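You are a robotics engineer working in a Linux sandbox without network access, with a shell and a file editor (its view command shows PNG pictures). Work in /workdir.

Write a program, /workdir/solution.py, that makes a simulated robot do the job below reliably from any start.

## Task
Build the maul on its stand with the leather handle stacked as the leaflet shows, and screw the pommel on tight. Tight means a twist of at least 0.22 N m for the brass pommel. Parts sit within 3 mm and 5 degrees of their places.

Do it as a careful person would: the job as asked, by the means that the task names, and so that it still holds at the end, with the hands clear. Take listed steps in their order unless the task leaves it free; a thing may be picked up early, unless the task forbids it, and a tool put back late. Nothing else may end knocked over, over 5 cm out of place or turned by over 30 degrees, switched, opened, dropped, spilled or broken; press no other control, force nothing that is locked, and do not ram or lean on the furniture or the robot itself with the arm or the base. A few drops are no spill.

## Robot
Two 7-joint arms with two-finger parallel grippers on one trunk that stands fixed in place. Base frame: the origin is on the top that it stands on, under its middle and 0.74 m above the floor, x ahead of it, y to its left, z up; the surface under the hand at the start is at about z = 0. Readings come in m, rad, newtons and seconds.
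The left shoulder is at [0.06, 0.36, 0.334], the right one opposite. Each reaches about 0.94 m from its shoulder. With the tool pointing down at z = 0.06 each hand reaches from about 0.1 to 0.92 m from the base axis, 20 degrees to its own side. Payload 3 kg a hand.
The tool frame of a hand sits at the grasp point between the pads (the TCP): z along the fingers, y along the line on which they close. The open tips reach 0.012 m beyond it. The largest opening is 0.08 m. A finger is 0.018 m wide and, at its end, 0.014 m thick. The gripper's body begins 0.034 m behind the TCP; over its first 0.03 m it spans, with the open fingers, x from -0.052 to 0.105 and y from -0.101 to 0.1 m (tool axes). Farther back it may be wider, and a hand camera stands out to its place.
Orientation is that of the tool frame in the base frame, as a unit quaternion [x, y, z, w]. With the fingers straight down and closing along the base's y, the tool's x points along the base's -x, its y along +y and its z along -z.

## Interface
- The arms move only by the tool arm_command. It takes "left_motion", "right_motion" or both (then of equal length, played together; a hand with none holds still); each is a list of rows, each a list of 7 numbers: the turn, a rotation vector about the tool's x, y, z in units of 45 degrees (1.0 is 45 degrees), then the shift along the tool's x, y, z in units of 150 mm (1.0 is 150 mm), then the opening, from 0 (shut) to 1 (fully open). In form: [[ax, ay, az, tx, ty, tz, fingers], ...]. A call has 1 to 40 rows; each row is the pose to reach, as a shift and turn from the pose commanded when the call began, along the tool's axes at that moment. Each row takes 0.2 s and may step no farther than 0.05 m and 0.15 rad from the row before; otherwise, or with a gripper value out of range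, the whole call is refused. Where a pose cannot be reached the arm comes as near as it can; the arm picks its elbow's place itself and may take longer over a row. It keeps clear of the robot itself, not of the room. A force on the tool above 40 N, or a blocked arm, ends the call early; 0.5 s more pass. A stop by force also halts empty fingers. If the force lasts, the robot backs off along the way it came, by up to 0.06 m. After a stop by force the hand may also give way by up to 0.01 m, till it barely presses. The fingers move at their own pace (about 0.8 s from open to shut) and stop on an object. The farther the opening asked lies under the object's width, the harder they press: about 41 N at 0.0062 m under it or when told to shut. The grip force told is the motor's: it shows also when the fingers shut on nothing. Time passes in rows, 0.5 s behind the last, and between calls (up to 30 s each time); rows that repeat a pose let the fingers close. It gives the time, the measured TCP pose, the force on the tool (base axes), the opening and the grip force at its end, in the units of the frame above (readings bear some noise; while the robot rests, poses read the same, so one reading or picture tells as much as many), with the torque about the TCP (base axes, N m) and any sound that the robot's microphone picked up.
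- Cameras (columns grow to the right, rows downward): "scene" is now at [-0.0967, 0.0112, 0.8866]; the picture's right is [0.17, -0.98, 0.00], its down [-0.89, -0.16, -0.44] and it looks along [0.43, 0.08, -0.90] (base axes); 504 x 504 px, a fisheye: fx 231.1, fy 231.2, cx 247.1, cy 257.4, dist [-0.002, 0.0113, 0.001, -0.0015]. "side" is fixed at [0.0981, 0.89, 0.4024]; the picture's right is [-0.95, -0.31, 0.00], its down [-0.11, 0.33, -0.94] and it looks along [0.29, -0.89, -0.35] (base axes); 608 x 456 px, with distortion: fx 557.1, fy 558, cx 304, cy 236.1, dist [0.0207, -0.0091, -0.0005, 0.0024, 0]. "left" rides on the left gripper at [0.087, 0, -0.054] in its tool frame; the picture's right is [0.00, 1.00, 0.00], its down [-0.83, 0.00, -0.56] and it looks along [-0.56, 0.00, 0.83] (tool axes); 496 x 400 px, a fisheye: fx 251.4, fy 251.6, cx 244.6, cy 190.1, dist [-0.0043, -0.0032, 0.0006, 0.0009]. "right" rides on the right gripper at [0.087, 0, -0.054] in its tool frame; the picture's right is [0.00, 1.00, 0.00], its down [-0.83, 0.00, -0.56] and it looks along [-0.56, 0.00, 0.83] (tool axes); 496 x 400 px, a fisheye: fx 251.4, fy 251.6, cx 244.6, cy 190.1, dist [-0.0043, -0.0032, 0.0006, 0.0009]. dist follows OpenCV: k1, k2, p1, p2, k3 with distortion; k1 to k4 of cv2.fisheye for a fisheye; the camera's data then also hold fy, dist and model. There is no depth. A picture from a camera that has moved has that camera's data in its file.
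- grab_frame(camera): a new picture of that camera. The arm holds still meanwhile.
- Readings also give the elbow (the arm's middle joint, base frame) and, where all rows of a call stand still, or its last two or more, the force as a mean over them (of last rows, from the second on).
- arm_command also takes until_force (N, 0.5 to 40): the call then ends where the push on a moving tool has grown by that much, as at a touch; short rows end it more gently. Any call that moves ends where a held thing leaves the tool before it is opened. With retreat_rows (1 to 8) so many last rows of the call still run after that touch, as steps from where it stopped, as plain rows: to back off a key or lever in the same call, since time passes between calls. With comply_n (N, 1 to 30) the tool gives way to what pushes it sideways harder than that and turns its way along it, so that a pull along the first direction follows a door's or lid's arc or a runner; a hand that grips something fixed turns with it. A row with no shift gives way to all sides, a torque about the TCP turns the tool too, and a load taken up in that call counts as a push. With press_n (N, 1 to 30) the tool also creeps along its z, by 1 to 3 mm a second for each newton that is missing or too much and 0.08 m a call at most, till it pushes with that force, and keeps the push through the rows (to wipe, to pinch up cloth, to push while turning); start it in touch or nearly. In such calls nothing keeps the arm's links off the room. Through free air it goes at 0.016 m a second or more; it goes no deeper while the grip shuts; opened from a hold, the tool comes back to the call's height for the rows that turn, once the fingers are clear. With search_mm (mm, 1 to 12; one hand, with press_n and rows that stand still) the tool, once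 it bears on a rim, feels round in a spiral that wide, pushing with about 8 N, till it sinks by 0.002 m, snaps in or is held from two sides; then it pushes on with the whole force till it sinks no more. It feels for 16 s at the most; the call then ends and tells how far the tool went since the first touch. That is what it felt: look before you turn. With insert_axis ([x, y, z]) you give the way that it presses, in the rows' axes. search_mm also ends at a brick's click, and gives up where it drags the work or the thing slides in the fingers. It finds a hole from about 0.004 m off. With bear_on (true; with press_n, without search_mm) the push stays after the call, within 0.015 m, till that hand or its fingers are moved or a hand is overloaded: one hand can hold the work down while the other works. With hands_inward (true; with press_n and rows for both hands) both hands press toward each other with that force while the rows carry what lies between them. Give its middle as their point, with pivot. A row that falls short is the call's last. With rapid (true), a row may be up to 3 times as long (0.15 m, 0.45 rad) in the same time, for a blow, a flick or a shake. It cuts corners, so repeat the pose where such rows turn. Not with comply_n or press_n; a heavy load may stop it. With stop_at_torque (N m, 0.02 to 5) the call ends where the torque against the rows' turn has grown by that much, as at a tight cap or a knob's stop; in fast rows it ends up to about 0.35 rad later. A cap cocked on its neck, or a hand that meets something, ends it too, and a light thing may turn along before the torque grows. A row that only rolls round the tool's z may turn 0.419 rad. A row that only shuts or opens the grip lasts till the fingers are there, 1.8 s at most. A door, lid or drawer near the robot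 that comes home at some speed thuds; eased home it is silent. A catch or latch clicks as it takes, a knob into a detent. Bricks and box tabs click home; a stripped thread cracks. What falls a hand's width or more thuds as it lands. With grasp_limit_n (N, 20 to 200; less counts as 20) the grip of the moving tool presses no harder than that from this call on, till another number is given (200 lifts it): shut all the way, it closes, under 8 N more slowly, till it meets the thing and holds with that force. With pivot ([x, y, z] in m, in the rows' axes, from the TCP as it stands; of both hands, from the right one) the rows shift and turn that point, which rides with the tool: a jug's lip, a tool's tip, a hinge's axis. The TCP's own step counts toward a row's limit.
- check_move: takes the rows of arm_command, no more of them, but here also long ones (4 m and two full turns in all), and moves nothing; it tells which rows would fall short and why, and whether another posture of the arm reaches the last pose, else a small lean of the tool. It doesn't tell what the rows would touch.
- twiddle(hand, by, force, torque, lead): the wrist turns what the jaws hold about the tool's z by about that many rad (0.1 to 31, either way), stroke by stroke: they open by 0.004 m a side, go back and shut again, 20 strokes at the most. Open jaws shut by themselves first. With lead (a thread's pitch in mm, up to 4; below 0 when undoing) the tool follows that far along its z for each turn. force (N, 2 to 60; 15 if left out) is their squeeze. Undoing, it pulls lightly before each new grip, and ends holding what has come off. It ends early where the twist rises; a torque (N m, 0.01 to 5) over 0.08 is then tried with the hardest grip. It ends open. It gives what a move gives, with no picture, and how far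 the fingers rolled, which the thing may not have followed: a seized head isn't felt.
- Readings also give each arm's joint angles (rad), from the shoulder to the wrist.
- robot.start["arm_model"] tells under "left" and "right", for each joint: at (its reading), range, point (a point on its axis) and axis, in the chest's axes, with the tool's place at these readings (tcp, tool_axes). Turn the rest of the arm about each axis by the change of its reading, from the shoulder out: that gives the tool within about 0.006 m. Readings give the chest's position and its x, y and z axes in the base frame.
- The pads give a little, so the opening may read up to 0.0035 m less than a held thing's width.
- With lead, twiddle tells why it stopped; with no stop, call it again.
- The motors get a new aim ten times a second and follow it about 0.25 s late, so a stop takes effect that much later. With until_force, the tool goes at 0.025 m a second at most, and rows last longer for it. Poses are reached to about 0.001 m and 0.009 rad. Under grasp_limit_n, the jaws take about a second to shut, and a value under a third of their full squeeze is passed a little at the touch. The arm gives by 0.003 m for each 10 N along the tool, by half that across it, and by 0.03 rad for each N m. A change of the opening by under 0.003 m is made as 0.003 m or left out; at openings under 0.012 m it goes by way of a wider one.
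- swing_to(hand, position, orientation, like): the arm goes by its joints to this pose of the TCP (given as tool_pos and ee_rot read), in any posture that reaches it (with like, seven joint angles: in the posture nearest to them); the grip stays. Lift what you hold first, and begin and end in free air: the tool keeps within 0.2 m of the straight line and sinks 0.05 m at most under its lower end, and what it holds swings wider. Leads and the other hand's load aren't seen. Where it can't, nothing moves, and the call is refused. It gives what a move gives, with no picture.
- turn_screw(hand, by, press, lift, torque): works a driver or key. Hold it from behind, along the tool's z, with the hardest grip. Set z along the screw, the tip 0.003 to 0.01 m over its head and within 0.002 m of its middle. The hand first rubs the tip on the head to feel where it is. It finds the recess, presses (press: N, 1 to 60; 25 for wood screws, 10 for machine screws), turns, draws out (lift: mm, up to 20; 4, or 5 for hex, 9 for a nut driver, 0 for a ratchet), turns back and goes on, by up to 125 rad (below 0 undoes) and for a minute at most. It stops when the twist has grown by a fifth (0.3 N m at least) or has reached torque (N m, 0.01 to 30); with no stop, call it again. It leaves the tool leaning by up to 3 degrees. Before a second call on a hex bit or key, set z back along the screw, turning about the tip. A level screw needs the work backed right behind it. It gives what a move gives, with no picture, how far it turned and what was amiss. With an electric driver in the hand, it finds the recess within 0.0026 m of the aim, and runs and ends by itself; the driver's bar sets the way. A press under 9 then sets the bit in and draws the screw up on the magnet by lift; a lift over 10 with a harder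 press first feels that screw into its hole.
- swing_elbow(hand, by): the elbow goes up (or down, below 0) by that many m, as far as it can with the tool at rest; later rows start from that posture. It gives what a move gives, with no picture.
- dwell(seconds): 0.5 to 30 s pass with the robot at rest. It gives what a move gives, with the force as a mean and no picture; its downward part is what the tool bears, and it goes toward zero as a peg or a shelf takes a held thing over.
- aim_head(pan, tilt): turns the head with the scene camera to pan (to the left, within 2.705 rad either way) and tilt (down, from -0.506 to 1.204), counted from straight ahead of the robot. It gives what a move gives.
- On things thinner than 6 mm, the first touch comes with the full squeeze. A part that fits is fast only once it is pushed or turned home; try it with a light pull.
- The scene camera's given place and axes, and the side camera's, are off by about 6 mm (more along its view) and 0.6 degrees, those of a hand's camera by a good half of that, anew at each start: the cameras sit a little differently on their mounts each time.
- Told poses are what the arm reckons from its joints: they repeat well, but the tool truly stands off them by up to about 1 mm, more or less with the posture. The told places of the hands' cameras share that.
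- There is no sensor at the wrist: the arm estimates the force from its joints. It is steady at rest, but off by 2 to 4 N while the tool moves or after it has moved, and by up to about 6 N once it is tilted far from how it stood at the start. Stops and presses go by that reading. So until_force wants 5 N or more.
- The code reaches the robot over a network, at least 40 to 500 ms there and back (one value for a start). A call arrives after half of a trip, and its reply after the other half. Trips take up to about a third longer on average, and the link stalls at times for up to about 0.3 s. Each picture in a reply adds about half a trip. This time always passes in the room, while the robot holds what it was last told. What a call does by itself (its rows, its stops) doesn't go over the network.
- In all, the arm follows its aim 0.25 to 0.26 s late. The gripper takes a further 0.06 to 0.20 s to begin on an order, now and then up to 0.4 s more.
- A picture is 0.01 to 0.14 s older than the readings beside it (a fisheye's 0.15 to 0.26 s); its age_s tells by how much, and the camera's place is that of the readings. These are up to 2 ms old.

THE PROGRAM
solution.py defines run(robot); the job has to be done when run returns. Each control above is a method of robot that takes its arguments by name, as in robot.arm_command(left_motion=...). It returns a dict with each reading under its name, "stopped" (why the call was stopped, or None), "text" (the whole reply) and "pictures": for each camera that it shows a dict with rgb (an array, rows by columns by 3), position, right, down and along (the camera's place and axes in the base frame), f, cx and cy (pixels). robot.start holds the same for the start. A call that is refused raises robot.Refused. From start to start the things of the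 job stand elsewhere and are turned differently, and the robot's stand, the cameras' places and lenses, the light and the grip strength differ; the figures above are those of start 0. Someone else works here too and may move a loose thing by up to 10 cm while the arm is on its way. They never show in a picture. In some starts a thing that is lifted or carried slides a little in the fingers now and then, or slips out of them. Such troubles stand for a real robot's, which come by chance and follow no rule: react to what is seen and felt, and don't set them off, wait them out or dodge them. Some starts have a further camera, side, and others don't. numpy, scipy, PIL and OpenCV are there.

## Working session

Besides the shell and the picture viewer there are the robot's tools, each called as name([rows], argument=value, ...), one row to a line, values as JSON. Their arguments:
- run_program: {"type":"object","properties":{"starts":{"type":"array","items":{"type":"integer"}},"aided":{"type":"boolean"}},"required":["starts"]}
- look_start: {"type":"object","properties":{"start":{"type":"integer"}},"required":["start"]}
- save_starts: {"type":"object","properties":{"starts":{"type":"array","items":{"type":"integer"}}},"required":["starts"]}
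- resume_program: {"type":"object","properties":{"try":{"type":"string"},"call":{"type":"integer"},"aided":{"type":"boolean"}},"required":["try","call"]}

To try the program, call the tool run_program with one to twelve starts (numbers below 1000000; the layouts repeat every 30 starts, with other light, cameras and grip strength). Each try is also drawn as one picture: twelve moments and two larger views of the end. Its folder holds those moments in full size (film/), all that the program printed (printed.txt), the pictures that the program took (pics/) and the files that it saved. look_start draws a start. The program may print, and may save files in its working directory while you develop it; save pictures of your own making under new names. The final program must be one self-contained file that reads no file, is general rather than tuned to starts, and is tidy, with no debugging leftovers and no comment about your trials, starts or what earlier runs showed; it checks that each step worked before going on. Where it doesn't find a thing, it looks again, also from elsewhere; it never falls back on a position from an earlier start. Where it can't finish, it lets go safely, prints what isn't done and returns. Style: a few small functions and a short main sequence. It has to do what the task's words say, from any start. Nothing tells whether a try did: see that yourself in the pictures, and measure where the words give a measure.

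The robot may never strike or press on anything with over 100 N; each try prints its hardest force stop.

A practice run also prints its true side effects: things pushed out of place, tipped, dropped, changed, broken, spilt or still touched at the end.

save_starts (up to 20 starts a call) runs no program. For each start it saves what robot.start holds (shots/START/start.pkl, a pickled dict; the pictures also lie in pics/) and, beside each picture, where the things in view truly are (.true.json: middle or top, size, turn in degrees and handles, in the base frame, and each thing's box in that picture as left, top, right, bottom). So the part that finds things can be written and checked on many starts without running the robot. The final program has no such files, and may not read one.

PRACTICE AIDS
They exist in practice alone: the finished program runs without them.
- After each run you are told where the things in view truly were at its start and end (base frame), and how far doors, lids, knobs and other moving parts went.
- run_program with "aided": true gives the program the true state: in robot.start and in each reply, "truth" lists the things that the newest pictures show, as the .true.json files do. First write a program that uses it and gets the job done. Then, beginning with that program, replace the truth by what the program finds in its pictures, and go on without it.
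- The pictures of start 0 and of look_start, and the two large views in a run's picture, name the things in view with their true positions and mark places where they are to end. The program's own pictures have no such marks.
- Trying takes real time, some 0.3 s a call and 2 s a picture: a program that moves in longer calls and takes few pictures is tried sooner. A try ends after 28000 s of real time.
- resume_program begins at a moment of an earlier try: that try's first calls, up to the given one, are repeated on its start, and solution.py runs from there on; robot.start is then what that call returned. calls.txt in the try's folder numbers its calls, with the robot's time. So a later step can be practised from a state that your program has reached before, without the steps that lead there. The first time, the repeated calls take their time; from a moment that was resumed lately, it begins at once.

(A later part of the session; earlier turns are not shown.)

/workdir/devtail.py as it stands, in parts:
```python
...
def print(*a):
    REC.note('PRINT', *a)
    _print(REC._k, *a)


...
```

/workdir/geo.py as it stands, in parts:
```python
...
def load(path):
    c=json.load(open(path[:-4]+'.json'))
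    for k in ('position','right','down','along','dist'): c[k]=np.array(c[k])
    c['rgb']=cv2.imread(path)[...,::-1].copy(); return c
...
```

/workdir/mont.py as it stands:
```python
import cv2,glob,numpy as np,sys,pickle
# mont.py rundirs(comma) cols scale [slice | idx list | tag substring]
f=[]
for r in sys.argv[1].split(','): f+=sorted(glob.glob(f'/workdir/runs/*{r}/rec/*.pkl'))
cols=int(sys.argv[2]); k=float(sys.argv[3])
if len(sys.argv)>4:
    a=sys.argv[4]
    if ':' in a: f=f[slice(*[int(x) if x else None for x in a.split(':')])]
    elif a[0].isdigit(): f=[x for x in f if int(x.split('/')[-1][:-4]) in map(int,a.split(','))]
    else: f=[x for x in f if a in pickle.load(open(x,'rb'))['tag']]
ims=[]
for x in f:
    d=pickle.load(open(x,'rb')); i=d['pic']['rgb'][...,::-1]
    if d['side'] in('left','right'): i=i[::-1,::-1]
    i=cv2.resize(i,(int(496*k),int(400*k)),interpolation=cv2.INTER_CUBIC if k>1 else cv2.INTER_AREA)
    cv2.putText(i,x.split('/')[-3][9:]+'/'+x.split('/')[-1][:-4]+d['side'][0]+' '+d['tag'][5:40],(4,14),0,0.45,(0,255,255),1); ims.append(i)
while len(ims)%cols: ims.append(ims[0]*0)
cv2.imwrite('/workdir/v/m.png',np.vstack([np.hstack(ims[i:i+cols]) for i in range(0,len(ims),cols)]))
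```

```bash
cd /workdir; grep -A200 "STEP.*build_on pommel" runs/019_start21/log.txt | cut -c1-460 | sed 's/<persist<persist//' | head -60
```

```text
STEP 305 build_on pommel
306 t=474.1 real 547 swing_to right swing<take_up<approach<pick<fetch<build_on [0.434, -0.1463, 0.1855] w 0.0532 F [-0.2, -0.3, 2.3]  
307 t=475.4 real 547 swing_to right swing<take_up<approach<pick<fetch<build_on [0.3683, -0.184, 0.1034] w 0.0532 F [-2.8, -0.9, -0.4]  
308 PIC right look<approach<pick<fetch<build_on
309 t=477.0 real 548 arm_command right move<reach<approach<pick<fetch<build_on [0.3519, -0.1318, 0.0729] w 0.0761 F [-2.1, -2.4, -0.3]  
310 PIC right look<approach<pick<fetch<build_on
   NOTE 310 seen pommel [pommel p[ 0.3401 -0.1348  0.0086] tilt0.1 sc0.48] [pommel p[ 0.3395 -0.1352  0.0089] tilt0.1 sc0.75]
311 t=478.4 real 550 arm_command right move<reach<pick<fetch<build_on [0.348, -0.1334, 0.0546] w 0.0502 F [-2.4, -0.6, -0.4]  
312 t=480.6 real 551 arm_command right move<reach<pick<fetch<build_on [0.3402, -0.1345, 0.0244] w 0.0502 F [-1.2, -1.9, 0.2] {'until_force': 8} 
313 t=481.8 real 552 arm_command right grip<pick<fetch<build_on [0.3402, -0.1345, 0.0246] w 0.0359 F [-1.5, -1.3, 0.2]  
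314 t=483.0 real 552 arm_command right move<lift_out<pick<fetch<build_on [0.3473, -0.1327, 0.0536] w 0.0359 F [-2.1, -1.7, -2.3]  
315 t=484.9 real 553 arm_command right move<lift_out<pick<fetch<build_on [0.3469, -0.1328, 0.1137] w 0.0359 F [-1.8, -1.7, -2.6]  
316 t=486.5 real 555 swing_to right swing<take_up<present<put_on<build_on [0.4315, -0.0921, 0.223] w 0.0359 F [-1.7, -1.5, -1.3]  
PRINT the right arm stopped on its way
317 t=488.2 real 556 swing_to right swing<take_up<present<put_on<build_on [0.4359, -0.0209, 0.2723] w 0.0359 F [-1.4, -1.4, -1.8]  
318 t=489.9 real 557 swing_to right swing<take_up<present<put_on<build_on [0.3765, 0.0739, 0.2558] w 0.0359 F [-1.3, -0.3, -2.0]  
319 PIC right look<measure<put_on<build_on
   NOTE 319 measure right [pommel p[0.3782 0.0765 0.238 ] tilt2.6 sc0.55] [stand p[0.3466 0.0375 0.    ] tilt0.0 sc0.52 err[-0.6 -0.5  0.5]]
320 t=491.4 real 559 arm_command right move<reach<put_on<build_on [0.3454, 0.0357, 0.2584] w 0.0359 F [-3.7, -0.9, -2.0]  
321 t=492.5 real 559 arm_command right move<reach<put_on<build_on [0.3453, 0.0368, 0.2478] w 0.0359 F [-3.1, 1.2, -2.2]  
322 t=494.2 real 563 arm_command right move<put_on<build_on [0.3457, 0.0356, 0.241] w 0.0359 F [-3.3, 0.6, -0.3] {'until_force': 6} stopped in row 6 (right hand): the force on the tool changed by as much as was asked; the commanded pose now lies on the row's line, as far along as the tool got
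   NOTE 322 lowered pommel [  0.41   -0.074 223.052] [-3.3  0.6 -0.3]
323 t=495.3 real 565 arm_command right move<reach<put_on<build_on [0.3474, 0.0356, 0.2475] w 0.0359 F [-3.3, -0.1, -2.2]  
324 t=497.6 real 571 arm_command right move<put_on<build_on [0.3477, 0.0369, 0.2349] w 0.0356 F [-3.2, 0.1, 0.7] {'until_force': 6} stopped in row 9 (right hand): the force on the tool changed by as much as was asked; the commanded pose now lies on the row's line, as far along as the tool got
   NOTE 324 lowered pommel [  2.41    1.226 216.952] [-3.2  0.1  0.7]
325 t=498.6 real 573 arm_command right grip<build_on [0.3477, 0.0368, 0.2349] w 0.0556 F [-2.8, -0.7, 0.5]  
326 t=499.9 real 573 arm_command right move<reach<build_on [0.3474, 0.0366, 0.2752] w 0.0556 F [-2.6, -0.5, -0.9]  
327 PIC right look<build_on
   NOTE 327 top pommel 0.19686723 386.26868 brass
STEP 327 tighten
328 t=501.8 real 575 swing_to right swing<take_up<tighten [0.3471, 0.0381, 0.2749] w 0.0556 F [-2.1, -1.7, -0.6]  
329 t=502.8 real 575 arm_command right grip<tighten [0.3471, 0.0381, 0.2749] w 0.0597 F [-2.0, -1.6, -0.7]  
330 t=503.8 real 576 arm_command right move<reach<tighten [0.346, 0.0374, 0.2838] w 0.0597 F [-2.2, -1.6, -0.4]  
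331 PIC right look<tighten
   NOTE 331 pommel [pommel p[0.3459 0.0369 0.2198] tilt0.7 sc0.59]
332 t=505.1 real 577 arm_command right move<reach<tighten [0.3461, 0.0371, 0.2611] w 0.0597 F [-1.6, -2.2, -0.7]  
333 PIC right look<tighten
   NOTE 333 pommel [pommel p[0.3457 0.0363 0.2206] tilt0.8 sc0.55]
334 t=507.6 real 579 arm_command right move<reach<tighten [0.3462, 0.0362, 0.2346] w 0.0597 F [-2.0, -0.4, -1.0] {'until_force': 8} 
335 t=572.0 real 721 twiddle right tighten [0.347, 0.0363, 0.2305] w 0.0545 F [-2.9, -0.9, 1.4] {'by': 25, 'force': 25, 'torque': 0.4, 'lead': 1.5} fingers rolled: 17.453 | strokes: 7
   NOTE 335 twiddle None [0.347 0.036 0.23 ]
336 t=612.5 real 823 twiddle right tighten [0.3475, 0.0373, 0.2296] w 0.0548 F [-3.0, 0.5, 1.0] {'by': 25, 'force': 25, 'torque': 0.4, 'lead': 1.5} fingers rolled: 5.585 | strokes: 4 | stopped: the twist at the wrist rose to the torque asked for
   NOTE 336 twiddle the twist at the wrist rose to the torque asked for [0.348 0.037 0.23 ]
337 t=614.2 real 828 arm_command right grip<twist<tighten [0.3474, 0.0371, 0.2296] w 0.0356 F [-3.1, -0.3, 1.1]  
338 t=615.2 real 832 arm_command right twist<tighten [0.3473, 0.037, 0.2296] w 0.0356 F [-2.2, -1.6, -0.5]  
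339 t=616.3 real 836 arm_command right twist<tighten [0.3472, 0.0369, 0.2296] w 0.0359 F [-1.4, -1.0, -0.4]  
340 t=617.3 real 841 arm_command right twist<tighten [0.3471, 0.0369, 0.2296] w 0.0356 F [-2.8, -0.8, 0.2]  
341 t=618.3 real 846 arm_command right twist<tighten [0.3473, 0.037, 0.2296] w 0.0354 F [-2.2, -3.3, 1.3]  
342 t=619.3 real 849 arm_command right grip<twist<tighten [0.3472, 0.0374, 0.2296] w 0.0494 F [-2.4, -1.8, 0.7]  
   NOTE 342 twist -0.15 [0.08 0.06 0.   0.05]
343 t=691.2 real 1010 twiddle right tighten [0.3478, 0.0366, 0.2291] w 0.0543 F [-2.5, -1.2, -0.3] {'by': 25, 'force': 25, 'torque': 0.4, 'lead': 1.5} fingers rolled: 15.882 | strokes: 6
   NOTE 343 twiddle None [0.348 0.037 0.229]
344 t=752.0 real 1174 twiddle right tighten [0.346, 0.0368, 0.228] w 0.0543 F [-2.2, -0.7, -0.3] {'by': 25, 'force': 25, 'torque': 0.4, 'lead': 1.5} fingers rolled: 6.737 | strokes: 7 | stopped: the twist at the wrist rose to the torque asked for
   NOTE 344 twiddle the twist at the wrist rose to the torque asked for [0.346 0.037 0.228]
345 t=753.7 real 1179 arm_command right grip<twist<tighten [0.346, 0.0368, 0.228] w 0.0354 F [-2.1, -0.5, -0.1]  
346 t=754.7 real 1185 arm_command right twist<tighten [0.346, 0.0367, 0.228] w 0.0354 F [-2.3, -1.2, 0.0]  
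347 t=755.8 real 1192 arm_command right twist<tighten [0.3461, 0.037, 0.228] w 0.0356 F [-2.4, 1.0, 0.5]  
348 t=756.8 real 1198 arm_command right twist<tighten [0.3461, 0.0369, 0.228] w 0.0359 F [-2.4, -0.1, 0.2]  
349 t=757.8 real 1203 arm_command right twist<tighten [0.346, 0.0367, 0.228] w 0.0359 F [-2.7, -0.7, 0.0]  
350 t=758.8 real 1207 arm_command right grip<twist<tighten [0.346, 0.0368, 0.228] w 0.0497 F [-2.7, 0.2, 0.2]  
```

```bash
cd /workdir; ls runs/016*/ runs/018*; cat runs/016*/printed.txt | cut -c1-400 | head -30; cat runs/018*/printed.txt | cut -c1-300 | head -70; cat solution_018.py 2>/dev/null; ls runs/018*/
```

```text
runs/016_start0/:
calls.txt
film
film.png
log.txt
pics
printed.txt
rec
solution.py

runs/018_start0:
calls.txt
film
film.png
log.txt
pics
printed.txt
rec
solution.py
False [0.3523 0.0102 0.2328] [-1.9, 0.0, -1.0]
[0.3512 0.0093 0.2281] [0.18, -0.07, 0.03] ['time: 479.1', 'fingers rolled: 17.104', 'strokes: 6'] None ['stopped', 'text', 'time', 'chest position', 'chest axes', 'head pan, tilt', 'fingers rolled', 'strokes', 'truth', 'pictures']
[0.3517 0.009  0.2267] [0.08, -0.03, 0.07] ['time: 505.2', 'fingers rolled: 1.937', 'strokes: 3', 'stopped: the twist at the wrist rose to the torque asked for'] the twist at the wrist rose to the torque asked for ['stopped', 'text', 'time', 'chest position', 'chest axes', 'head pan, tilt', 'fingers rolled', 'strokes', 'truth', 'pictures']
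[('maul stand', [0.351, 0.009, 0.013], -153.0), ('maul rod', [0.352, 0.009, 0.122], -32.0), ('maul head', [0.352, 0.009, 0.062], 0.0)]
False [0.3522 0.0104 0.233 ] [ 0.81  -0.086  0.094  2.45   0.007  0.773  0.374]
roll 1.48 [0.3516 0.0089 0.2327] [-0.08, -0.16, 0.0] [-2.3, -2.9, -2.2] None 414.6
roll -4.59 [0.3513 0.0094 0.2322] [0.14, 0.0, 0.04] [-0.8, -1.5, 0.0] None 418.9
roll 4.59 [0.3514 0.0093 0.2312] [-0.09, 0.25, -0.02] [-1.3, -0.3, 0.0] None 424.0
roll -4.61 [0.3514 0.0097 0.2316] [0.01, -0.06, -0.02] [-0.9, 0.1, -0.1] None 428.3
roll 4.58 [0.3515 0.009  0.2304] [0.03, -0.13, 0.13] [-1.5, -1.4, 0.8] None 433.0
roll -4.61 [0.3514 0.0102 0.2304] [0.06, -0.12, 0.03] [-1.5, -0.8, -0.8] None 437.3
roll 4.59 [0.3511 0.0093 0.2292] [0.01, 0.25, -0.02] [-1.1, -0.4, -0.4] None 442.1
roll -4.59 [0.3515 0.0097 0.2291] [-0.06, 0.08, 0.02] [-0.1, -0.3, 0.4] None 446.5
roll 1.69 [0.3514 0.0092 0.2288] [0.13, -0.02, 0.1] [-0.4, -1.8, -0.3] None 449.9
roll 0.15 [0.3514 0.0088 0.2287] [0.05, -0.08, 0.04] [-1.0, -1.3, 0.3] None 451.3
[] 40.6
roll 0.15 [0.3513 0.0092 0.2287] [0.23, -0.08, 0.04] [-0.9, -3.1, -0.9] None 452.7
[] 40.5
roll 0.14 [0.3512 0.009  0.2286] [0.17, -0.09, 0.04] [-0.4, -2.2, -0.9] None 454.0
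[] 41.0
roll 0.16 [0.3511 0.0095 0.2287] [0.01, -0.06, -0.13] [0.2, -2.8, -0.9] None 455.4
[] 40.7
roll 0.15 [0.3511 0.0092 0.2286] [0.03, 0.07, 0.07] [-0.5, -0.8, -0.4] None 456.7
[] 40.6
roll 0.15 [0.3511 0.0088 0.2285] [0.09, 0.08, 0.01] [0.2, -0.7, -0.8] None 458.0
[] 40.5
roll 0.15 [0.3514 0.0095 0.2285] [0.18, -0.17, 0.03] [-1.7, -1.4, -0.7] None 459.4
[] 40.7
roll 0.14 [0.3516 0.0095 0.2285] [-0.15, 0.05, 0.06] [-1.6, -0.8, -1.1] None 460.7
[] 40.9
roll 0.15 [0.3511 0.0092 0.2284] [0.01, -0.07, -0.03] [-1.4, -1.2, -1.3] None 462.1
[] 41.6
roll 0.14 [0.352  0.0091 0.2287] [-0.06, 0.11, 0.01] [-1.2, 0.4, -0.1] None 464.1
[] 40.9
roll 0.15 [0.3518 0.0091 0.2286] [0.12, 0.06, 0.13] [0.0, -1.7, -0.1] None 465.4
[] 41.2
roll 0.15 [0.3511 0.0093 0.2286] [0.05, -0.07, 0.17] [0.2, -1.3, -0.8] None 466.9
[] 40.9
roll 0.15 [0.3514 0.0095 0.2286] [0.11, -0.04, 0.23] [-1.8, -1.3, -1.9] None 468.3
[] 41.0
roll 0.14 [0.3513 0.0093 0.2285] [-0.16, 0.03, 0.21] [-0.4, 0.9, -1.2] None 469.8
[] 40.9
roll 0.15 [0.3512 0.0092 0.2285] [-0.21, 0.03, 0.27] [-0.3, 1.1, 0.3] None 471.9
[] 41.0
roll 0.15 [0.3508 0.0092 0.2286] [-0.01, 0.1, 0.44] [0.6, 0.5, -4.2] None 473.3
[] 41.2
roll 0.14 [0.3512 0.0095 0.2286] [-0.1, 0.31, 0.59] [0.8, 0.1, -1.4] None 474.6
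[] 41.4
roll 0.15 [0.3511 0.0093 0.2286] [0.16, -0.01, 0.57] [0.1, -1.3, -2.2] None 475.9
[] 40.7
roll 0.15 [0.3508 0.0096 0.229 ] [0.13, -0.08, 0.44] [-0.2, -0.5, -0.6] None 477.3
[] 40.9
calls.txt
film
film.png
log.txt
pics
printed.txt
rec
solution.py
```

```bash
cd /workdir; for s in 21 1 3 4; do echo == $s; grep " twiddle right\| twiddle left" runs/019_start$s/log.txt | sed 's/<persist<persist//; s/{.*}//' | cut -c1-260; done; grep -il "crack" runs/019*/log.txt; cat runs/019*/log.txt | grep -o "sound[^|]*" | sort | uniq -c; python - <<'EOF'
import pickle,glob
for s in (1,3,4,21):
    f=sorted(glob.glob(f'/workdir/runs/019_start{s}/rec/*.pkl'))
    for x in f[::-1]:
        d=pickle.load(open(x,'rb')); r=d['read']
        if r['right_grasp_force']>10: print(s,r['right_grasp_force'],r['right_width']); break
EOF
python mont.py 019_start21 3 1 331,333,378,380,406,408
```

```text
== 21
335 t=572.0 real 721 twiddle right tighten [0.347, 0.0363, 0.2305] w 0.0545 F [-2.9, -0.9, 1.4]  fingers rolled: 17.453 | strokes: 7
336 t=612.5 real 823 twiddle right tighten [0.3475, 0.0373, 0.2296] w 0.0548 F [-3.0, 0.5, 1.0]  fingers rolled: 5.585 | strokes: 4 | stopped: the twist at the wrist rose to the torque asked for
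343 t=691.2 real 1010 twiddle right tighten [0.3478, 0.0366, 0.2291] w 0.0543 F [-2.5, -1.2, -0.3]  fingers rolled: 15.882 | strokes: 6
344 t=752.0 real 1174 twiddle right tighten [0.346, 0.0368, 0.228] w 0.0543 F [-2.2, -0.7, -0.3]  fingers rolled: 6.737 | strokes: 7 | stopped: the twist at the wrist rose to the torque asked for
351 t=799.1 real 1320 twiddle right tighten [0.3464, 0.0364, 0.228] w 0.0548 F [-1.6, -0.9, -1.1]  fingers rolled: 3.752 | strokes: 5 | stopped: the twist at the wrist rose to the torque asked for
381 t=899.7 real 1512 twiddle left tighten [0.3467, 0.0362, 0.2312] w 0.0545 F [-1.1, -0.2, 0.0]  fingers rolled: 16.755 | strokes: 6
382 t=976.2 real 1711 twiddle left tighten [0.3457, 0.037, 0.2311] w 0.0545 F [-1.3, 0.3, 0.3]  fingers rolled: 15.708 | strokes: 7
383 t=1048.6 real 1897 twiddle left tighten [0.3445, 0.0377, 0.2314] w 0.0545 F [-0.2, 1.4, -0.5]  fingers rolled: 15.708 | strokes: 6
384 t=1108.2 real 2059 twiddle left tighten [0.3451, 0.0371, 0.2317] w 0.0548 F [-1.1, -1.1, -0.5]  fingers rolled: 12.566 | strokes: 5
385 t=1167.8 real 2215 twiddle left tighten [0.3451, 0.0367, 0.2315] w 0.0548 F [-0.7, 0.9, -0.5]  fingers rolled: 12.566 | strokes: 5
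409 t=1264.7 real 2406 twiddle left tighten [0.346, 0.0368, 0.2313] w 0.0548 F [-1.2, 0.9, 0.1]  fingers rolled: 16.232 | strokes: 6
410 t=1324.3 real 2552 twiddle left tighten [0.3455, 0.037, 0.2313] w 0.0548 F [-0.7, 0.6, -0.4]  fingers rolled: 12.566 | strokes: 5
411 t=1384.2 real 2685 twiddle left tighten [0.346, 0.0368, 0.2314] w 0.0548 F [-1.9, 1.2, -1.3]  fingers rolled: 12.566 | strokes: 5
412 t=1443.6 real 2813 twiddle left tighten [0.3458, 0.0368, 0.2314] w 0.0548 F [-0.3, 1.2, -0.1]  fingers rolled: 12.566 | strokes: 5
413 t=1514.5 real 2963 twiddle left tighten [0.3464, 0.0365, 0.2314] w 0.0548 F [-1.7, 0.7, -1.2]  fingers rolled: 15.708 | strokes: 6
437 t=1607.3 real 3131 twiddle left tighten [0.3449, 0.0364, 0.2322] w 0.0548 F [-1.1, 1.5, -0.3]  fingers rolled: 15.184 | strokes: 6
== 1
361 t=659.8 real 819 twiddle left tighten [0.3295, 0.0705, 0.2318] w 0.0552 F [1.1, -0.1, -0.6]  fingers rolled: 19.024 | strokes: 8 | stopped: the twist at the wrist rose to the torque asked for
368 t=706.7 real 942 twiddle left tighten [0.3305, 0.0708, 0.2312] w 0.0548 F [0.9, 0.5, -0.4]  fingers rolled: 3.56 | strokes: 4 | stopped: the twist at the wrist rose to the torque asked for
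375 t=779.5 real 1137 twiddle left tighten [0.33, 0.0714, 0.2314] w 0.0548 F [1.3, -1.1, -2.1]  fingers rolled: 14.661 | strokes: 6
376 t=821.8 real 1254 twiddle left tighten [0.3299, 0.0704, 0.2313] w 0.0548 F [0.3, 0.3, -1.0]  fingers rolled: 3.368 | strokes: 4 | stopped: the twist at the wrist rose to the torque asked for
383 t=894.7 real 1442 twiddle left tighten [0.3301, 0.0701, 0.2314] w 0.0543 F [0.1, -0.6, -2.4]  fingers rolled: 11.065 | strokes: 7 | stopped: the twist at the wrist rose to the torque asked for
413 t=970.6 real 1573 twiddle left tighten [0.3292, 0.071, 0.2302] w 0.0546 F [0.8, 0.4, -2.2]  fingers rolled: 6.58 | strokes: 4 | stopped: the twist at the wrist rose to the torque asked for
420 t=1039.1 real 1770 twiddle left tighten [0.3283, 0.0702, 0.2312] w 0.0548 F [0.5, 0.8, -1.4]  fingers rolled: 13.09 | strokes: 5
421 t=1109.1 real 1981 twiddle left tighten [0.3298, 0.0706, 0.2314] w 0.055 F [0.5, 0.6, -3.0]  fingers rolled: 11.17 | strokes: 6
422 t=1178.1 real 2187 twiddle left tighten [0.3294, 0.0704, 0.231] w 0.0539 F [1.6, 0.6, -1.1]  fingers rolled: 15.01 | strokes: 6
423 t=1247.0 real 2365 twiddle left tighten [0.3299, 0.0703, 0.2314] w 0.0546 F [2.0, 1.0, -0.7]  fingers rolled: 8.692 | strokes: 7 | stopped: the twist at the wrist rose to the torque asked for
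457 t=1319.0 real 2494 twiddle left tighten [0.3299, 0.0704, 0.23] w 0.0546 F [0.7, 1.8, -1.1]  fingers rolled: 3.386 | strokes: 4 | stopped: the twist at the wrist rose to the torque asked for
464 t=1390.6 real 2667 twiddle left tighten [0.3291, 0.0703, 0.2291] w 0.0546 F [0.9, 0.9, -2.7]  fingers rolled: 15.533 | strokes: 6
465 t=1436.8 real 2768 twiddle left tighten [0.3304, 0.0708, 0.2279] w 0.0548 F [0.6, 2.3, -1.4]  fingers rolled: 3.211 | strokes: 5 | stopped: the twist at the wrist rose to the torque asked for
472 t=1459.2 real 2830 twiddle left tighten [0.3308, 0.0711, 0.2278] w 0.0537 F [0.9, -0.3, -1.2]  fingers rolled: 0.646 | strokes: 2 | stopped: the twist at the wrist rose to the torque asked for
479 t=1479.1 real 2884 twiddle left tighten [0.3315, 0.0715, 0.2278] w 0.0546 F [0.7, 0.1, -1.4]  fingers rolled: 0.14 | strokes: 2 | stopped: the twist at the wrist rose to the torque asked for
509 t=1592.5 real 3100 twiddle left tighten [0.3299, 0.0697, 0.2312] w 0.0541 F [1.5, -0.7, -1.1]  fingers rolled: 16.057 | strokes: 7
== 3
382 t=775.8 real 832 twiddle left tighten [0.2959, -0.0682, 0.2296] w 0.0547 F [1.2, 0.5, -0.2]  fingers rolled: 19.024 | strokes: 7
383 t=817.2 real 903 twiddle left tighten [0.2978, -0.0684, 0.2291] w 0.0543 F [0.2, -0.7, -0.1]  fingers rolled: 3.386 | strokes: 4 | stopped: the twist at the wrist rose to the torque asked for
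== 4
350 t=635.1 real 739 twiddle right tighten [0.3302, 0.0119, 0.2287] w 0.054 F [-0.4, -2.0, -0.2]  fingers rolled: 16.755 | strokes: 6
351 t=662.0 real 815 twiddle right tighten [0.3297, 0.0122, 0.2269] w 0.0532 F [0.1, -1.6, 0.2]  fingers rolled: 2.67 | strokes: 3 | stopped: the twist at the wrist rose to the torque asked for
358 t=725.6 real 922 twiddle right tighten [0.3295, 0.0118, 0.2262] w 0.0553 F [0.0, -3.6, 0.6]  fingers rolled: 4.102 | strokes: 6 | stopped: the twist at the wrist rose to the torque asked for
1 22.1 0.0352
3 37.8 0.035
4 25.9 0.0357
21 22.0 0.0359
```

View /workdir/v/m.png

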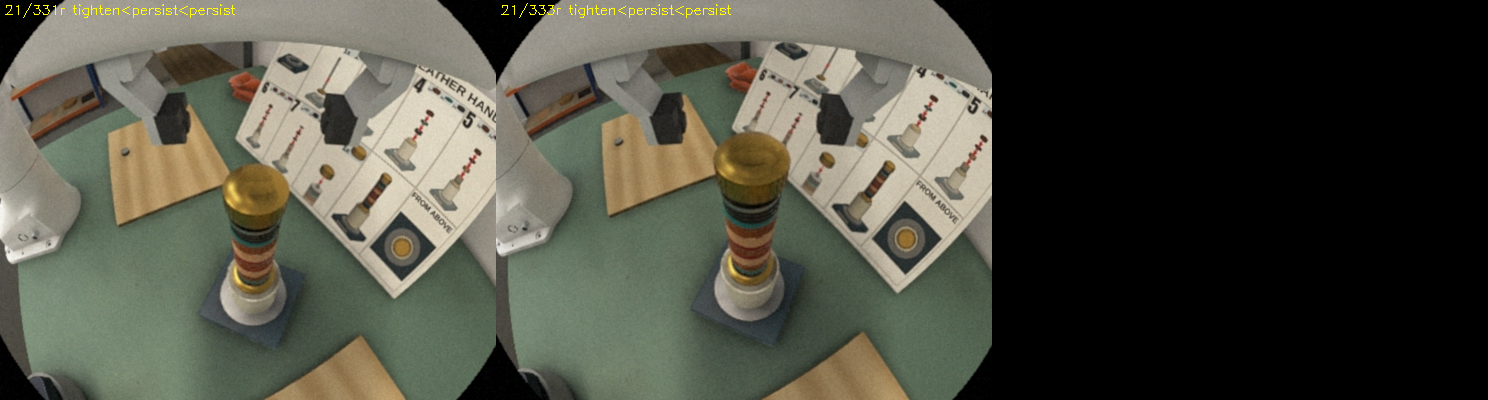

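```bash
cd /workdir
cat > lg.sh <<'EOF'
#!/bin/bash
# lg.sh run from to
awk -v a=$2 -v b=$3 '{ if ($1 ~ /^[0-9]+$/) k=$1; if (k>=a && k<=b) print }' runs/$1/log.txt | sed 's/<persist<persist//; s/<fetch<build_on//; s/<build_on//; s/real [0-9]* //; s/arm_command //; s/: the force on the tool changed.*got//' | cut -c1-${4:-260}
EOF
chmod +x lg.sh; ./lg.sh 019_start1 33 46; echo; ./lg.sh 019_start5 33 80
```

```text
33 PIC left look<approach<pick
34 t=75.4 left move<reach<approach<pick [0.415, 0.5016, 0.2492] w 0.0499 F [1.0, -0.4, -0.5]  
35 PIC left look<approach<pick
   NOTE 35 seen rod [rod p[0.4155 0.5005 0.0104] tilt0.2 sc0.39 err[ 0.1 -0.6 -0.9]] [rod p[0.4153 0.5012 0.0106] tilt0.1 sc0.71 err[ 0.5 -1.1 -1.1]]
36 t=78.1 left move<reach<pick [0.4172, 0.4998, 0.2295] w 0.024 F [1.0, 0.4, -1.1]  
37 t=80.4 left move<reach<pick [0.4163, 0.5012, 0.1992] w 0.024 F [0.4, -0.4, -1.6] {'until_force': 8} 
38 t=81.6 left grip<pick [0.4163, 0.5011, 0.1993] w 0.0097 F [0.6, -0.7, -1.4]  
39 t=83.1 left move<lift_out<pick [0.4159, 0.5014, 0.2295] w 0.0097 F [0.0, 0.1, -5.1]  
40 t=84.8 left move<lift_out<pick [0.4158, 0.5011, 0.2898] w 0.0097 F [0.1, -0.7, -4.3]  
41 t=86.8 swing_to left swing<take_up<present<put_on [0.3735, 0.0462, 0.2287] w 0.0097 F [1.8, 0.3, -3.7]  
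42 PIC left look<measure<put_on
   NOTE 42 measure left [rod p[0.3707 0.0481 0.0481] tilt3.8 sc0.48 err[-2.8  0.9 -9.4]] [stand p[0.3301 0.0709 0.    ] tilt0.0 sc0.71 err[-0.1 -0.9  0.5]]
43 t=88.7 left move<reach<put_on [0.323, 0.0749, 0.2203] w 0.0097 F [1.7, -1.5, -4.2]  
44 t=89.8 left move<reach<put_on [0.3227, 0.0732, 0.2136] w 0.0097 F [0.3, 0.1, 3.8]  
PRINT the left hand fell short; trying again
45 t=91.1 left move<let_go [0.3223, 0.0739, 0.2506] w 0.0097 F [0.1, 0.3, -4.0]  
46 t=93.3 swing_to left swing<take_up<set_down<let_go [0.1933, -0.0366, 0.2409] w 0.0097 F [-0.3, 0.9, -4.2]  

33 PIC left look<approach<pick
34 t=71.0 left move<reach<approach<pick [0.3567, 0.4786, 0.2426] w 0.05 F [0.3, 0.5, -1.3]  
35 PIC left look<approach<pick
   NOTE 35 seen rod [rod p[0.331  0.4741 0.0095] tilt0.5 sc0.48 err[ 0.2 -0.9  0. ]] [rod p[0.3297 0.4736 0.0105] tilt0.7 sc0.80 err[ 1.1 -0.8 -1. ]]
36 t=73.5 left move<reach<pick [0.3476, 0.4765, 0.2239] w 0.024 F [0.8, 0.5, 0.5]  
37 t=75.6 left move<reach<pick [0.3324, 0.4742, 0.1987] w 0.024 F [1.7, -0.3, -0.6] {'until_force': 8} 
38 t=76.7 left grip<pick [0.3325, 0.4742, 0.1985] w 0.0096 F [1.7, -1.0, -1.5]  
39 t=77.9 left move<lift_out<pick [0.3471, 0.4773, 0.2249] w 0.0096 F [0.3, 0.0, -5.7]  
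40 t=79.5 left move<lift_out<pick [0.3471, 0.4764, 0.2847] w 0.0096 F [0.1, 0.5, -2.3]  
41 t=81.7 swing_to left swing<take_up<present<put_on [0.4195, 0.2344, 0.2661] w 0.0096 F [-0.9, 0.7, -3.9]  
42 t=83.7 swing_to left swing<take_up<present<put_on [0.3745, 0.0195, 0.229] w 0.0096 F [2.0, -0.3, -2.9]  
43 PIC left look<measure<put_on
   NOTE 43 measure left [rod p[0.3746 0.0202 0.0427] tilt3.3 sc0.54 err[-2.8  4.3 -3.1]] [stand p[0.3536 0.0671 0.    ] tilt0.0 sc0.73 err[ 0.4 -2.1  0.5]]
44 t=85.6 left move<reach<put_on [0.3488, 0.0763, 0.2257] w 0.0096 F [0.7, -1.0, -4.3]  
45 t=86.6 left move<reach<put_on [0.3498, 0.0762, 0.2163] w 0.0096 F [0.0, 0.2, -3.0]  
46 t=88.7 left move<put_on [0.3497, 0.0764, 0.2089] w 0.0096 F [0.0, -1.4, -4.1] {'until_force': 6} stopped in row 7 (left hand)
   NOTE 46 lowered rod [ 0.194  0.186 22.915] [ 0.  -1.4 -4.1]
47 t=89.8 left move<reach<put_on [0.3511, 0.0758, 0.2159] w 0.0096 F [-0.2, -1.0, -4.5]  
48 t=91.6 left move<put_on [0.3506, 0.0763, 0.2087] w 0.0096 F [0.0, -2.0, -4.3] {'until_force': 6} stopped in row 6 (left hand)
   NOTE 48 lowered rod [ 1.094  0.086 22.715] [ 0.  -2.  -4.3]
49 t=92.7 left move<reach<put_on [0.3504, 0.0767, 0.216] w 0.0096 F [0.6, -2.4, -4.5]  
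50 t=94.5 left move<put_on [0.35, 0.0771, 0.2087] w 0.0096 F [-0.4, -2.3, -2.7] {'until_force': 6} stopped in row 6 (left hand)
   NOTE 50 lowered rod [ 0.494  0.886 22.715] [-0.4 -2.3 -2.7]
51 t=95.6 left move<reach<put_on [0.3487, 0.0772, 0.2161] w 0.0096 F [-0.4, -1.7, -3.6]  
52 t=97.6 left move<put_on [0.3493, 0.077, 0.2085] w 0.0096 F [-0.3, -1.3, -3.8] {'until_force': 6} stopped in row 7 (left hand)
   NOTE 52 lowered rod [-0.206  0.786 22.515] [-0.3 -1.3 -3.8]
53 t=98.7 left move<reach<put_on [0.3476, 0.0769, 0.2159] w 0.0096 F [-0.3, -1.0, -4.9]  
54 t=100.5 left move<put_on [0.3486, 0.0765, 0.2087] w 0.0096 F [0.6, -1.2, -4.8] {'until_force': 6} stopped in row 6 (left hand)
   NOTE 54 lowered rod [-0.906  0.286 22.715] [ 0.6 -1.2 -4.8]
55 t=101.6 left move<reach<put_on [0.3482, 0.0745, 0.2162] w 0.0096 F [-0.6, -1.9, -4.6]  
56 t=103.5 left move<put_on [0.3487, 0.0753, 0.2087] w 0.0096 F [-0.2, -0.9, -3.5] {'until_force': 6} stopped in row 6 (left hand)
   NOTE 56 lowered rod [-0.806 -0.914 22.715] [-0.2 -0.9 -3.5]
57 t=104.5 left move<reach<put_on [0.3504, 0.0747, 0.2155] w 0.0096 F [0.7, -0.2, -5.5]  
58 t=106.4 left move<put_on [0.3496, 0.0755, 0.2089] w 0.0096 F [1.6, -0.6, -4.8] {'until_force': 6} stopped in row 6 (left hand)
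   NOTE 58 lowered rod [ 0.094 -0.714 22.915] [ 1.6 -0.6 -4.8]
59 t=107.4 left move<reach<put_on [0.3498, 0.0757, 0.2255] w 0.0096 F [0.6, -0.9, -5.2]  
60 t=109.4 swing_to left swing<take_up<present<put_on [0.3731, 0.0877, 0.2803] w 0.0096 F [0.0, 0.0, -2.7]  
61 t=111.1 swing_to left swing<take_up<present<put_on [0.3769, 0.0997, 0.2261] w 0.0096 F [1.4, 0.5, -2.2]  
62 PIC left look<measure<put_on
   NOTE 62 measure left [rod p[0.3842 0.1079 0.0399] tilt0.6 sc0.55 err[-3.1 -4.7 -3.4]] [stand p[0.3532 0.0655 0.    ] tilt0.0 sc0.75 err[ 0.8 -0.5  0.5]]
63 t=113.0 left move<reach<put_on [0.3474, 0.0578, 0.2261] w 0.0096 F [2.2, 1.1, -2.5]  
64 t=114.0 left move<reach<put_on [0.3481, 0.0573, 0.2167] w 0.0096 F [2.3, -0.9, -2.5]  
65 t=115.9 left move<put_on [0.3483, 0.0574, 0.2084] w 0.0096 F [2.2, 0.6, 0.2] {'until_force': 6} stopped in row 6 (left hand)
   NOTE 65 lowered rod [ 0.315 -0.153 22.09 ] [2.2 0.6 0.2]
66 t=116.9 left move<reach<put_on [0.3491, 0.0576, 0.2165] w 0.0096 F [0.1, 2.2, -3.2]  
67 t=118.8 left move<put_on [0.3487, 0.057, 0.2086] w 0.0096 F [2.6, 1.1, -2.5] {'until_force': 6} stopped in row 6 (left hand)
   NOTE 67 lowered rod [ 0.715 -0.553 22.29 ] [ 2.6  1.1 -2.5]
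68 t=119.9 left move<reach<put_on [0.3491, 0.0588, 0.2157] w 0.0096 F [1.5, 0.8, -2.9]  
69 t=121.8 left move<put_on [0.3483, 0.0585, 0.2084] w 0.0096 F [1.7, 1.0, -2.5] {'until_force': 6} stopped in row 6 (left hand)
   NOTE 69 lowered rod [ 0.315  0.947 22.09 ] [ 1.7  1.  -2.5]
70 t=122.8 left move<reach<put_on [0.3477, 0.0593, 0.2165] w 0.0096 F [2.1, 0.2, -3.4]  
71 t=124.9 left move<put_on [0.3477, 0.0583, 0.2084] w 0.0096 F [1.1, 0.1, -2.7] {'until_force': 6} stopped in row 7 (left hand)
   NOTE 71 lowered rod [-0.285  0.747 22.09 ] [ 1.1  0.1 -2.7]
72 t=125.9 left move<reach<put_on [0.3463, 0.0577, 0.2159] w 0.0096 F [1.4, -1.1, -4.4]  
73 t=127.8 left move<put_on [0.3469, 0.0577, 0.2085] w 0.0096 F [1.4, -0.9, -2.9] {'until_force': 6} stopped in row 6 (left hand)
   NOTE 73 lowered rod [-1.085  0.147 22.19 ] [ 1.4 -0.9 -2.9]
74 t=128.9 left move<reach<put_on [0.3475, 0.0568, 0.2157] w 0.0096 F [1.0, 0.8, -4.2]  
75 t=130.7 left move<put_on [0.3472, 0.0569, 0.2089] w 0.0096 F [0.6, 0.6, -3.1] {'until_force': 6} stopped in row 6 (left hand)
   NOTE 75 lowered rod [-0.785 -0.653 22.59 ] [ 0.6  0.6 -3.1]
76 t=131.7 left move<reach<put_on [0.3489, 0.0564, 0.2159] w 0.0096 F [1.2, -0.1, -4.6]  
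77 t=133.7 left move<put_on [0.3483, 0.0565, 0.2085] w 0.0096 F [1.0, -0.2, -3.4] {'until_force': 6} stopped in row 7 (left hand)
   NOTE 77 lowered rod [ 0.315 -1.053 22.19 ] [ 1.  -0.2 -3.4]
78 t=134.7 left move<reach<put_on [0.3481, 0.0574, 0.2268] w 0.0096 F [1.8, 0.4, -1.8]  
PRINT the rod does not go on; trying again
79 t=136.0 left move<let_go [0.3481, 0.0579, 0.2664] w 0.0096 F [2.0, 0.1, -4.6]  
80 t=138.4 swing_to left swing<take_up<set_down<let_go [0.1932, 0.035, 0.2464] w 0.0096 F [0.9, -1.8, -2.7]  
```

```bash
cd /workdir; for s in 0 1 2 3 4 5 16 21; do echo == $s; grep "NOTE.*measure.*\[rod\|lowered rod" runs/019_start$s/log.txt | cut -c8-170 | head -12; done; cat > cm.py <<'EOF'
import sys,glob,cv2,numpy as np
# cm.py cols glob...
fs=[f for g in sys.argv[2:] for f in sorted(glob.glob('/workdir/runs/'+g))]
ims=[]
for f in fs:
    i=cv2.imread(f); cv2.putText(i,f.split('/')[3][4:],(3,295),0,0.42,(0,255,255),1); ims.append(i)
c=int(sys.argv[1])
while len(ims)%c: ims.append(ims[0]*0)
cv2.imwrite('/workdir/v/m.png',np.vstack([np.hstack(ims[i:i+c]) for i in range(0,len(ims),c)])); print(len(fs))
EOF
python cm.py 6 '019*/crops/0[34]*_measure_00.png' '019_start5/crops/062_measure_00.png'
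```

```text
== 0
 43 measure left [rod p[ 0.3953 -0.0173  0.0401] tilt0.1 sc0.55 err[-0.3  0.1 -1.6]] [stand p[0.3512 0.0098 0.    ] tilt0.0 sc0.78 err[-0.2 -0.8  0.5]]
 46 lowered rod [-0.168 -0.34  19.184] [-0.9 -0.6 -3.7]
== 1
 42 measure left [rod p[0.3707 0.0481 0.0481] tilt3.8 sc0.48 err[-2.8  0.9 -9.4]] [stand p[0.3301 0.0709 0.    ] tilt0.0 sc0.71 err[-0.1 -0.9  0.5]]
 77 measure right [rod p[0.3787 0.0577 0.0395] tilt0.3 sc0.54 err[-0.2  0.5 -0. ]] [stand p[0.3295 0.0696 0.    ] tilt0.0 sc0.77 err[0.5 0.4 0.5]]
 80 lowered rod [ 0.292 -0.231 18.325] [ 1.2 -1.  -1.9]
== 2
 43 measure left [rod p[ 0.3515 -0.0033  0.0399] tilt0.5 sc0.55 err[-1.   0.5 -2.4]] [stand p[0.3226 0.0418 0.    ] tilt0.0 sc0.70 err[-0.6  0.2  0.5]]
 46 lowered rod [-0.133 -0.774 20.207] [-1.1 -0.3 -2.7]
== 3
 59 measure left [rod p[ 0.2794 -0.1161  0.04  ] tilt0.3 sc0.54 err[-1.   0.2 -0.5]] [stand p[ 0.2978 -0.0675  0.    ] tilt0.0 sc0.78 err[-0.8 -0.5  0.5]]
 62 lowered rod [ 0.165 -0.002 19.108] [ 1.7  1.1 -1.6]
== 4
 42 measure left [rod p[ 0.3674 -0.0237  0.0402] tilt0.4 sc0.52 err[ 0.3  1.6 -0.7]] [stand p[0.3298 0.0121 0.    ] tilt0.0 sc0.77 err[ 0.2 -0.1  0.5]]
 45 lowered rod [-0.154 -0.312 19.483] [-1.2  0.4 -4. ]
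== 5
 43 measure left [rod p[0.3746 0.0202 0.0427] tilt3.3 sc0.54 err[-2.8  4.3 -3.1]] [stand p[0.3536 0.0671 0.    ] tilt0.0 sc0.73 err[ 0.4 -2.1  0.5]]
 46 lowered rod [ 0.194  0.186 22.915] [ 0.  -1.4 -4.1]
 48 lowered rod [ 1.094  0.086 22.715] [ 0.  -2.  -4.3]
 50 lowered rod [ 0.494  0.886 22.715] [-0.4 -2.3 -2.7]
 52 lowered rod [-0.206  0.786 22.515] [-0.3 -1.3 -3.8]
 54 lowered rod [-0.906  0.286 22.715] [ 0.6 -1.2 -4.8]
 56 lowered rod [-0.806 -0.914 22.715] [-0.2 -0.9 -3.5]
 58 lowered rod [ 0.094 -0.714 22.915] [ 1.6 -0.6 -4.8]
 62 measure left [rod p[0.3842 0.1079 0.0399] tilt0.6 sc0.55 err[-3.1 -4.7 -3.4]] [stand p[0.3532 0.0655 0.    ] tilt0.0 sc0.75 err[ 0.8 -0.5  0.5]]
 65 lowered rod [ 0.315 -0.153 22.09 ] [2.2 0.6 0.2]
 67 lowered rod [ 0.715 -0.553 22.29 ] [ 2.6  1.1 -2.5]
 69 lowered rod [ 0.315  0.947 22.09 ] [ 1.7  1.  -2.5]
== 16
 86 measure left [rod p[0.3901 0.0847 0.0405] tilt0.3 sc0.54 err[-1.  -0.2  0. ]] [stand p[0.3409 0.091  0.    ] tilt0.0 sc0.75 err[0.1 0.  0.5]]
 89 lowered rod [-0.338  0.315 18.782] [ 0.  -1.  -0.3]
== 21
 43 measure left [rod p[0.3956 0.0297 0.0394] tilt0.3 sc0.58 err[ 1.3  0.8 -1.9]] [stand p[0.3454 0.0371 0.    ] tilt0.0 sc0.76 err[ 0.6 -0.1  0.5]]
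 46 lowered rod [ 0.352 -0.748 20.684] [ 0.1  0.7 -1. ]
7
```

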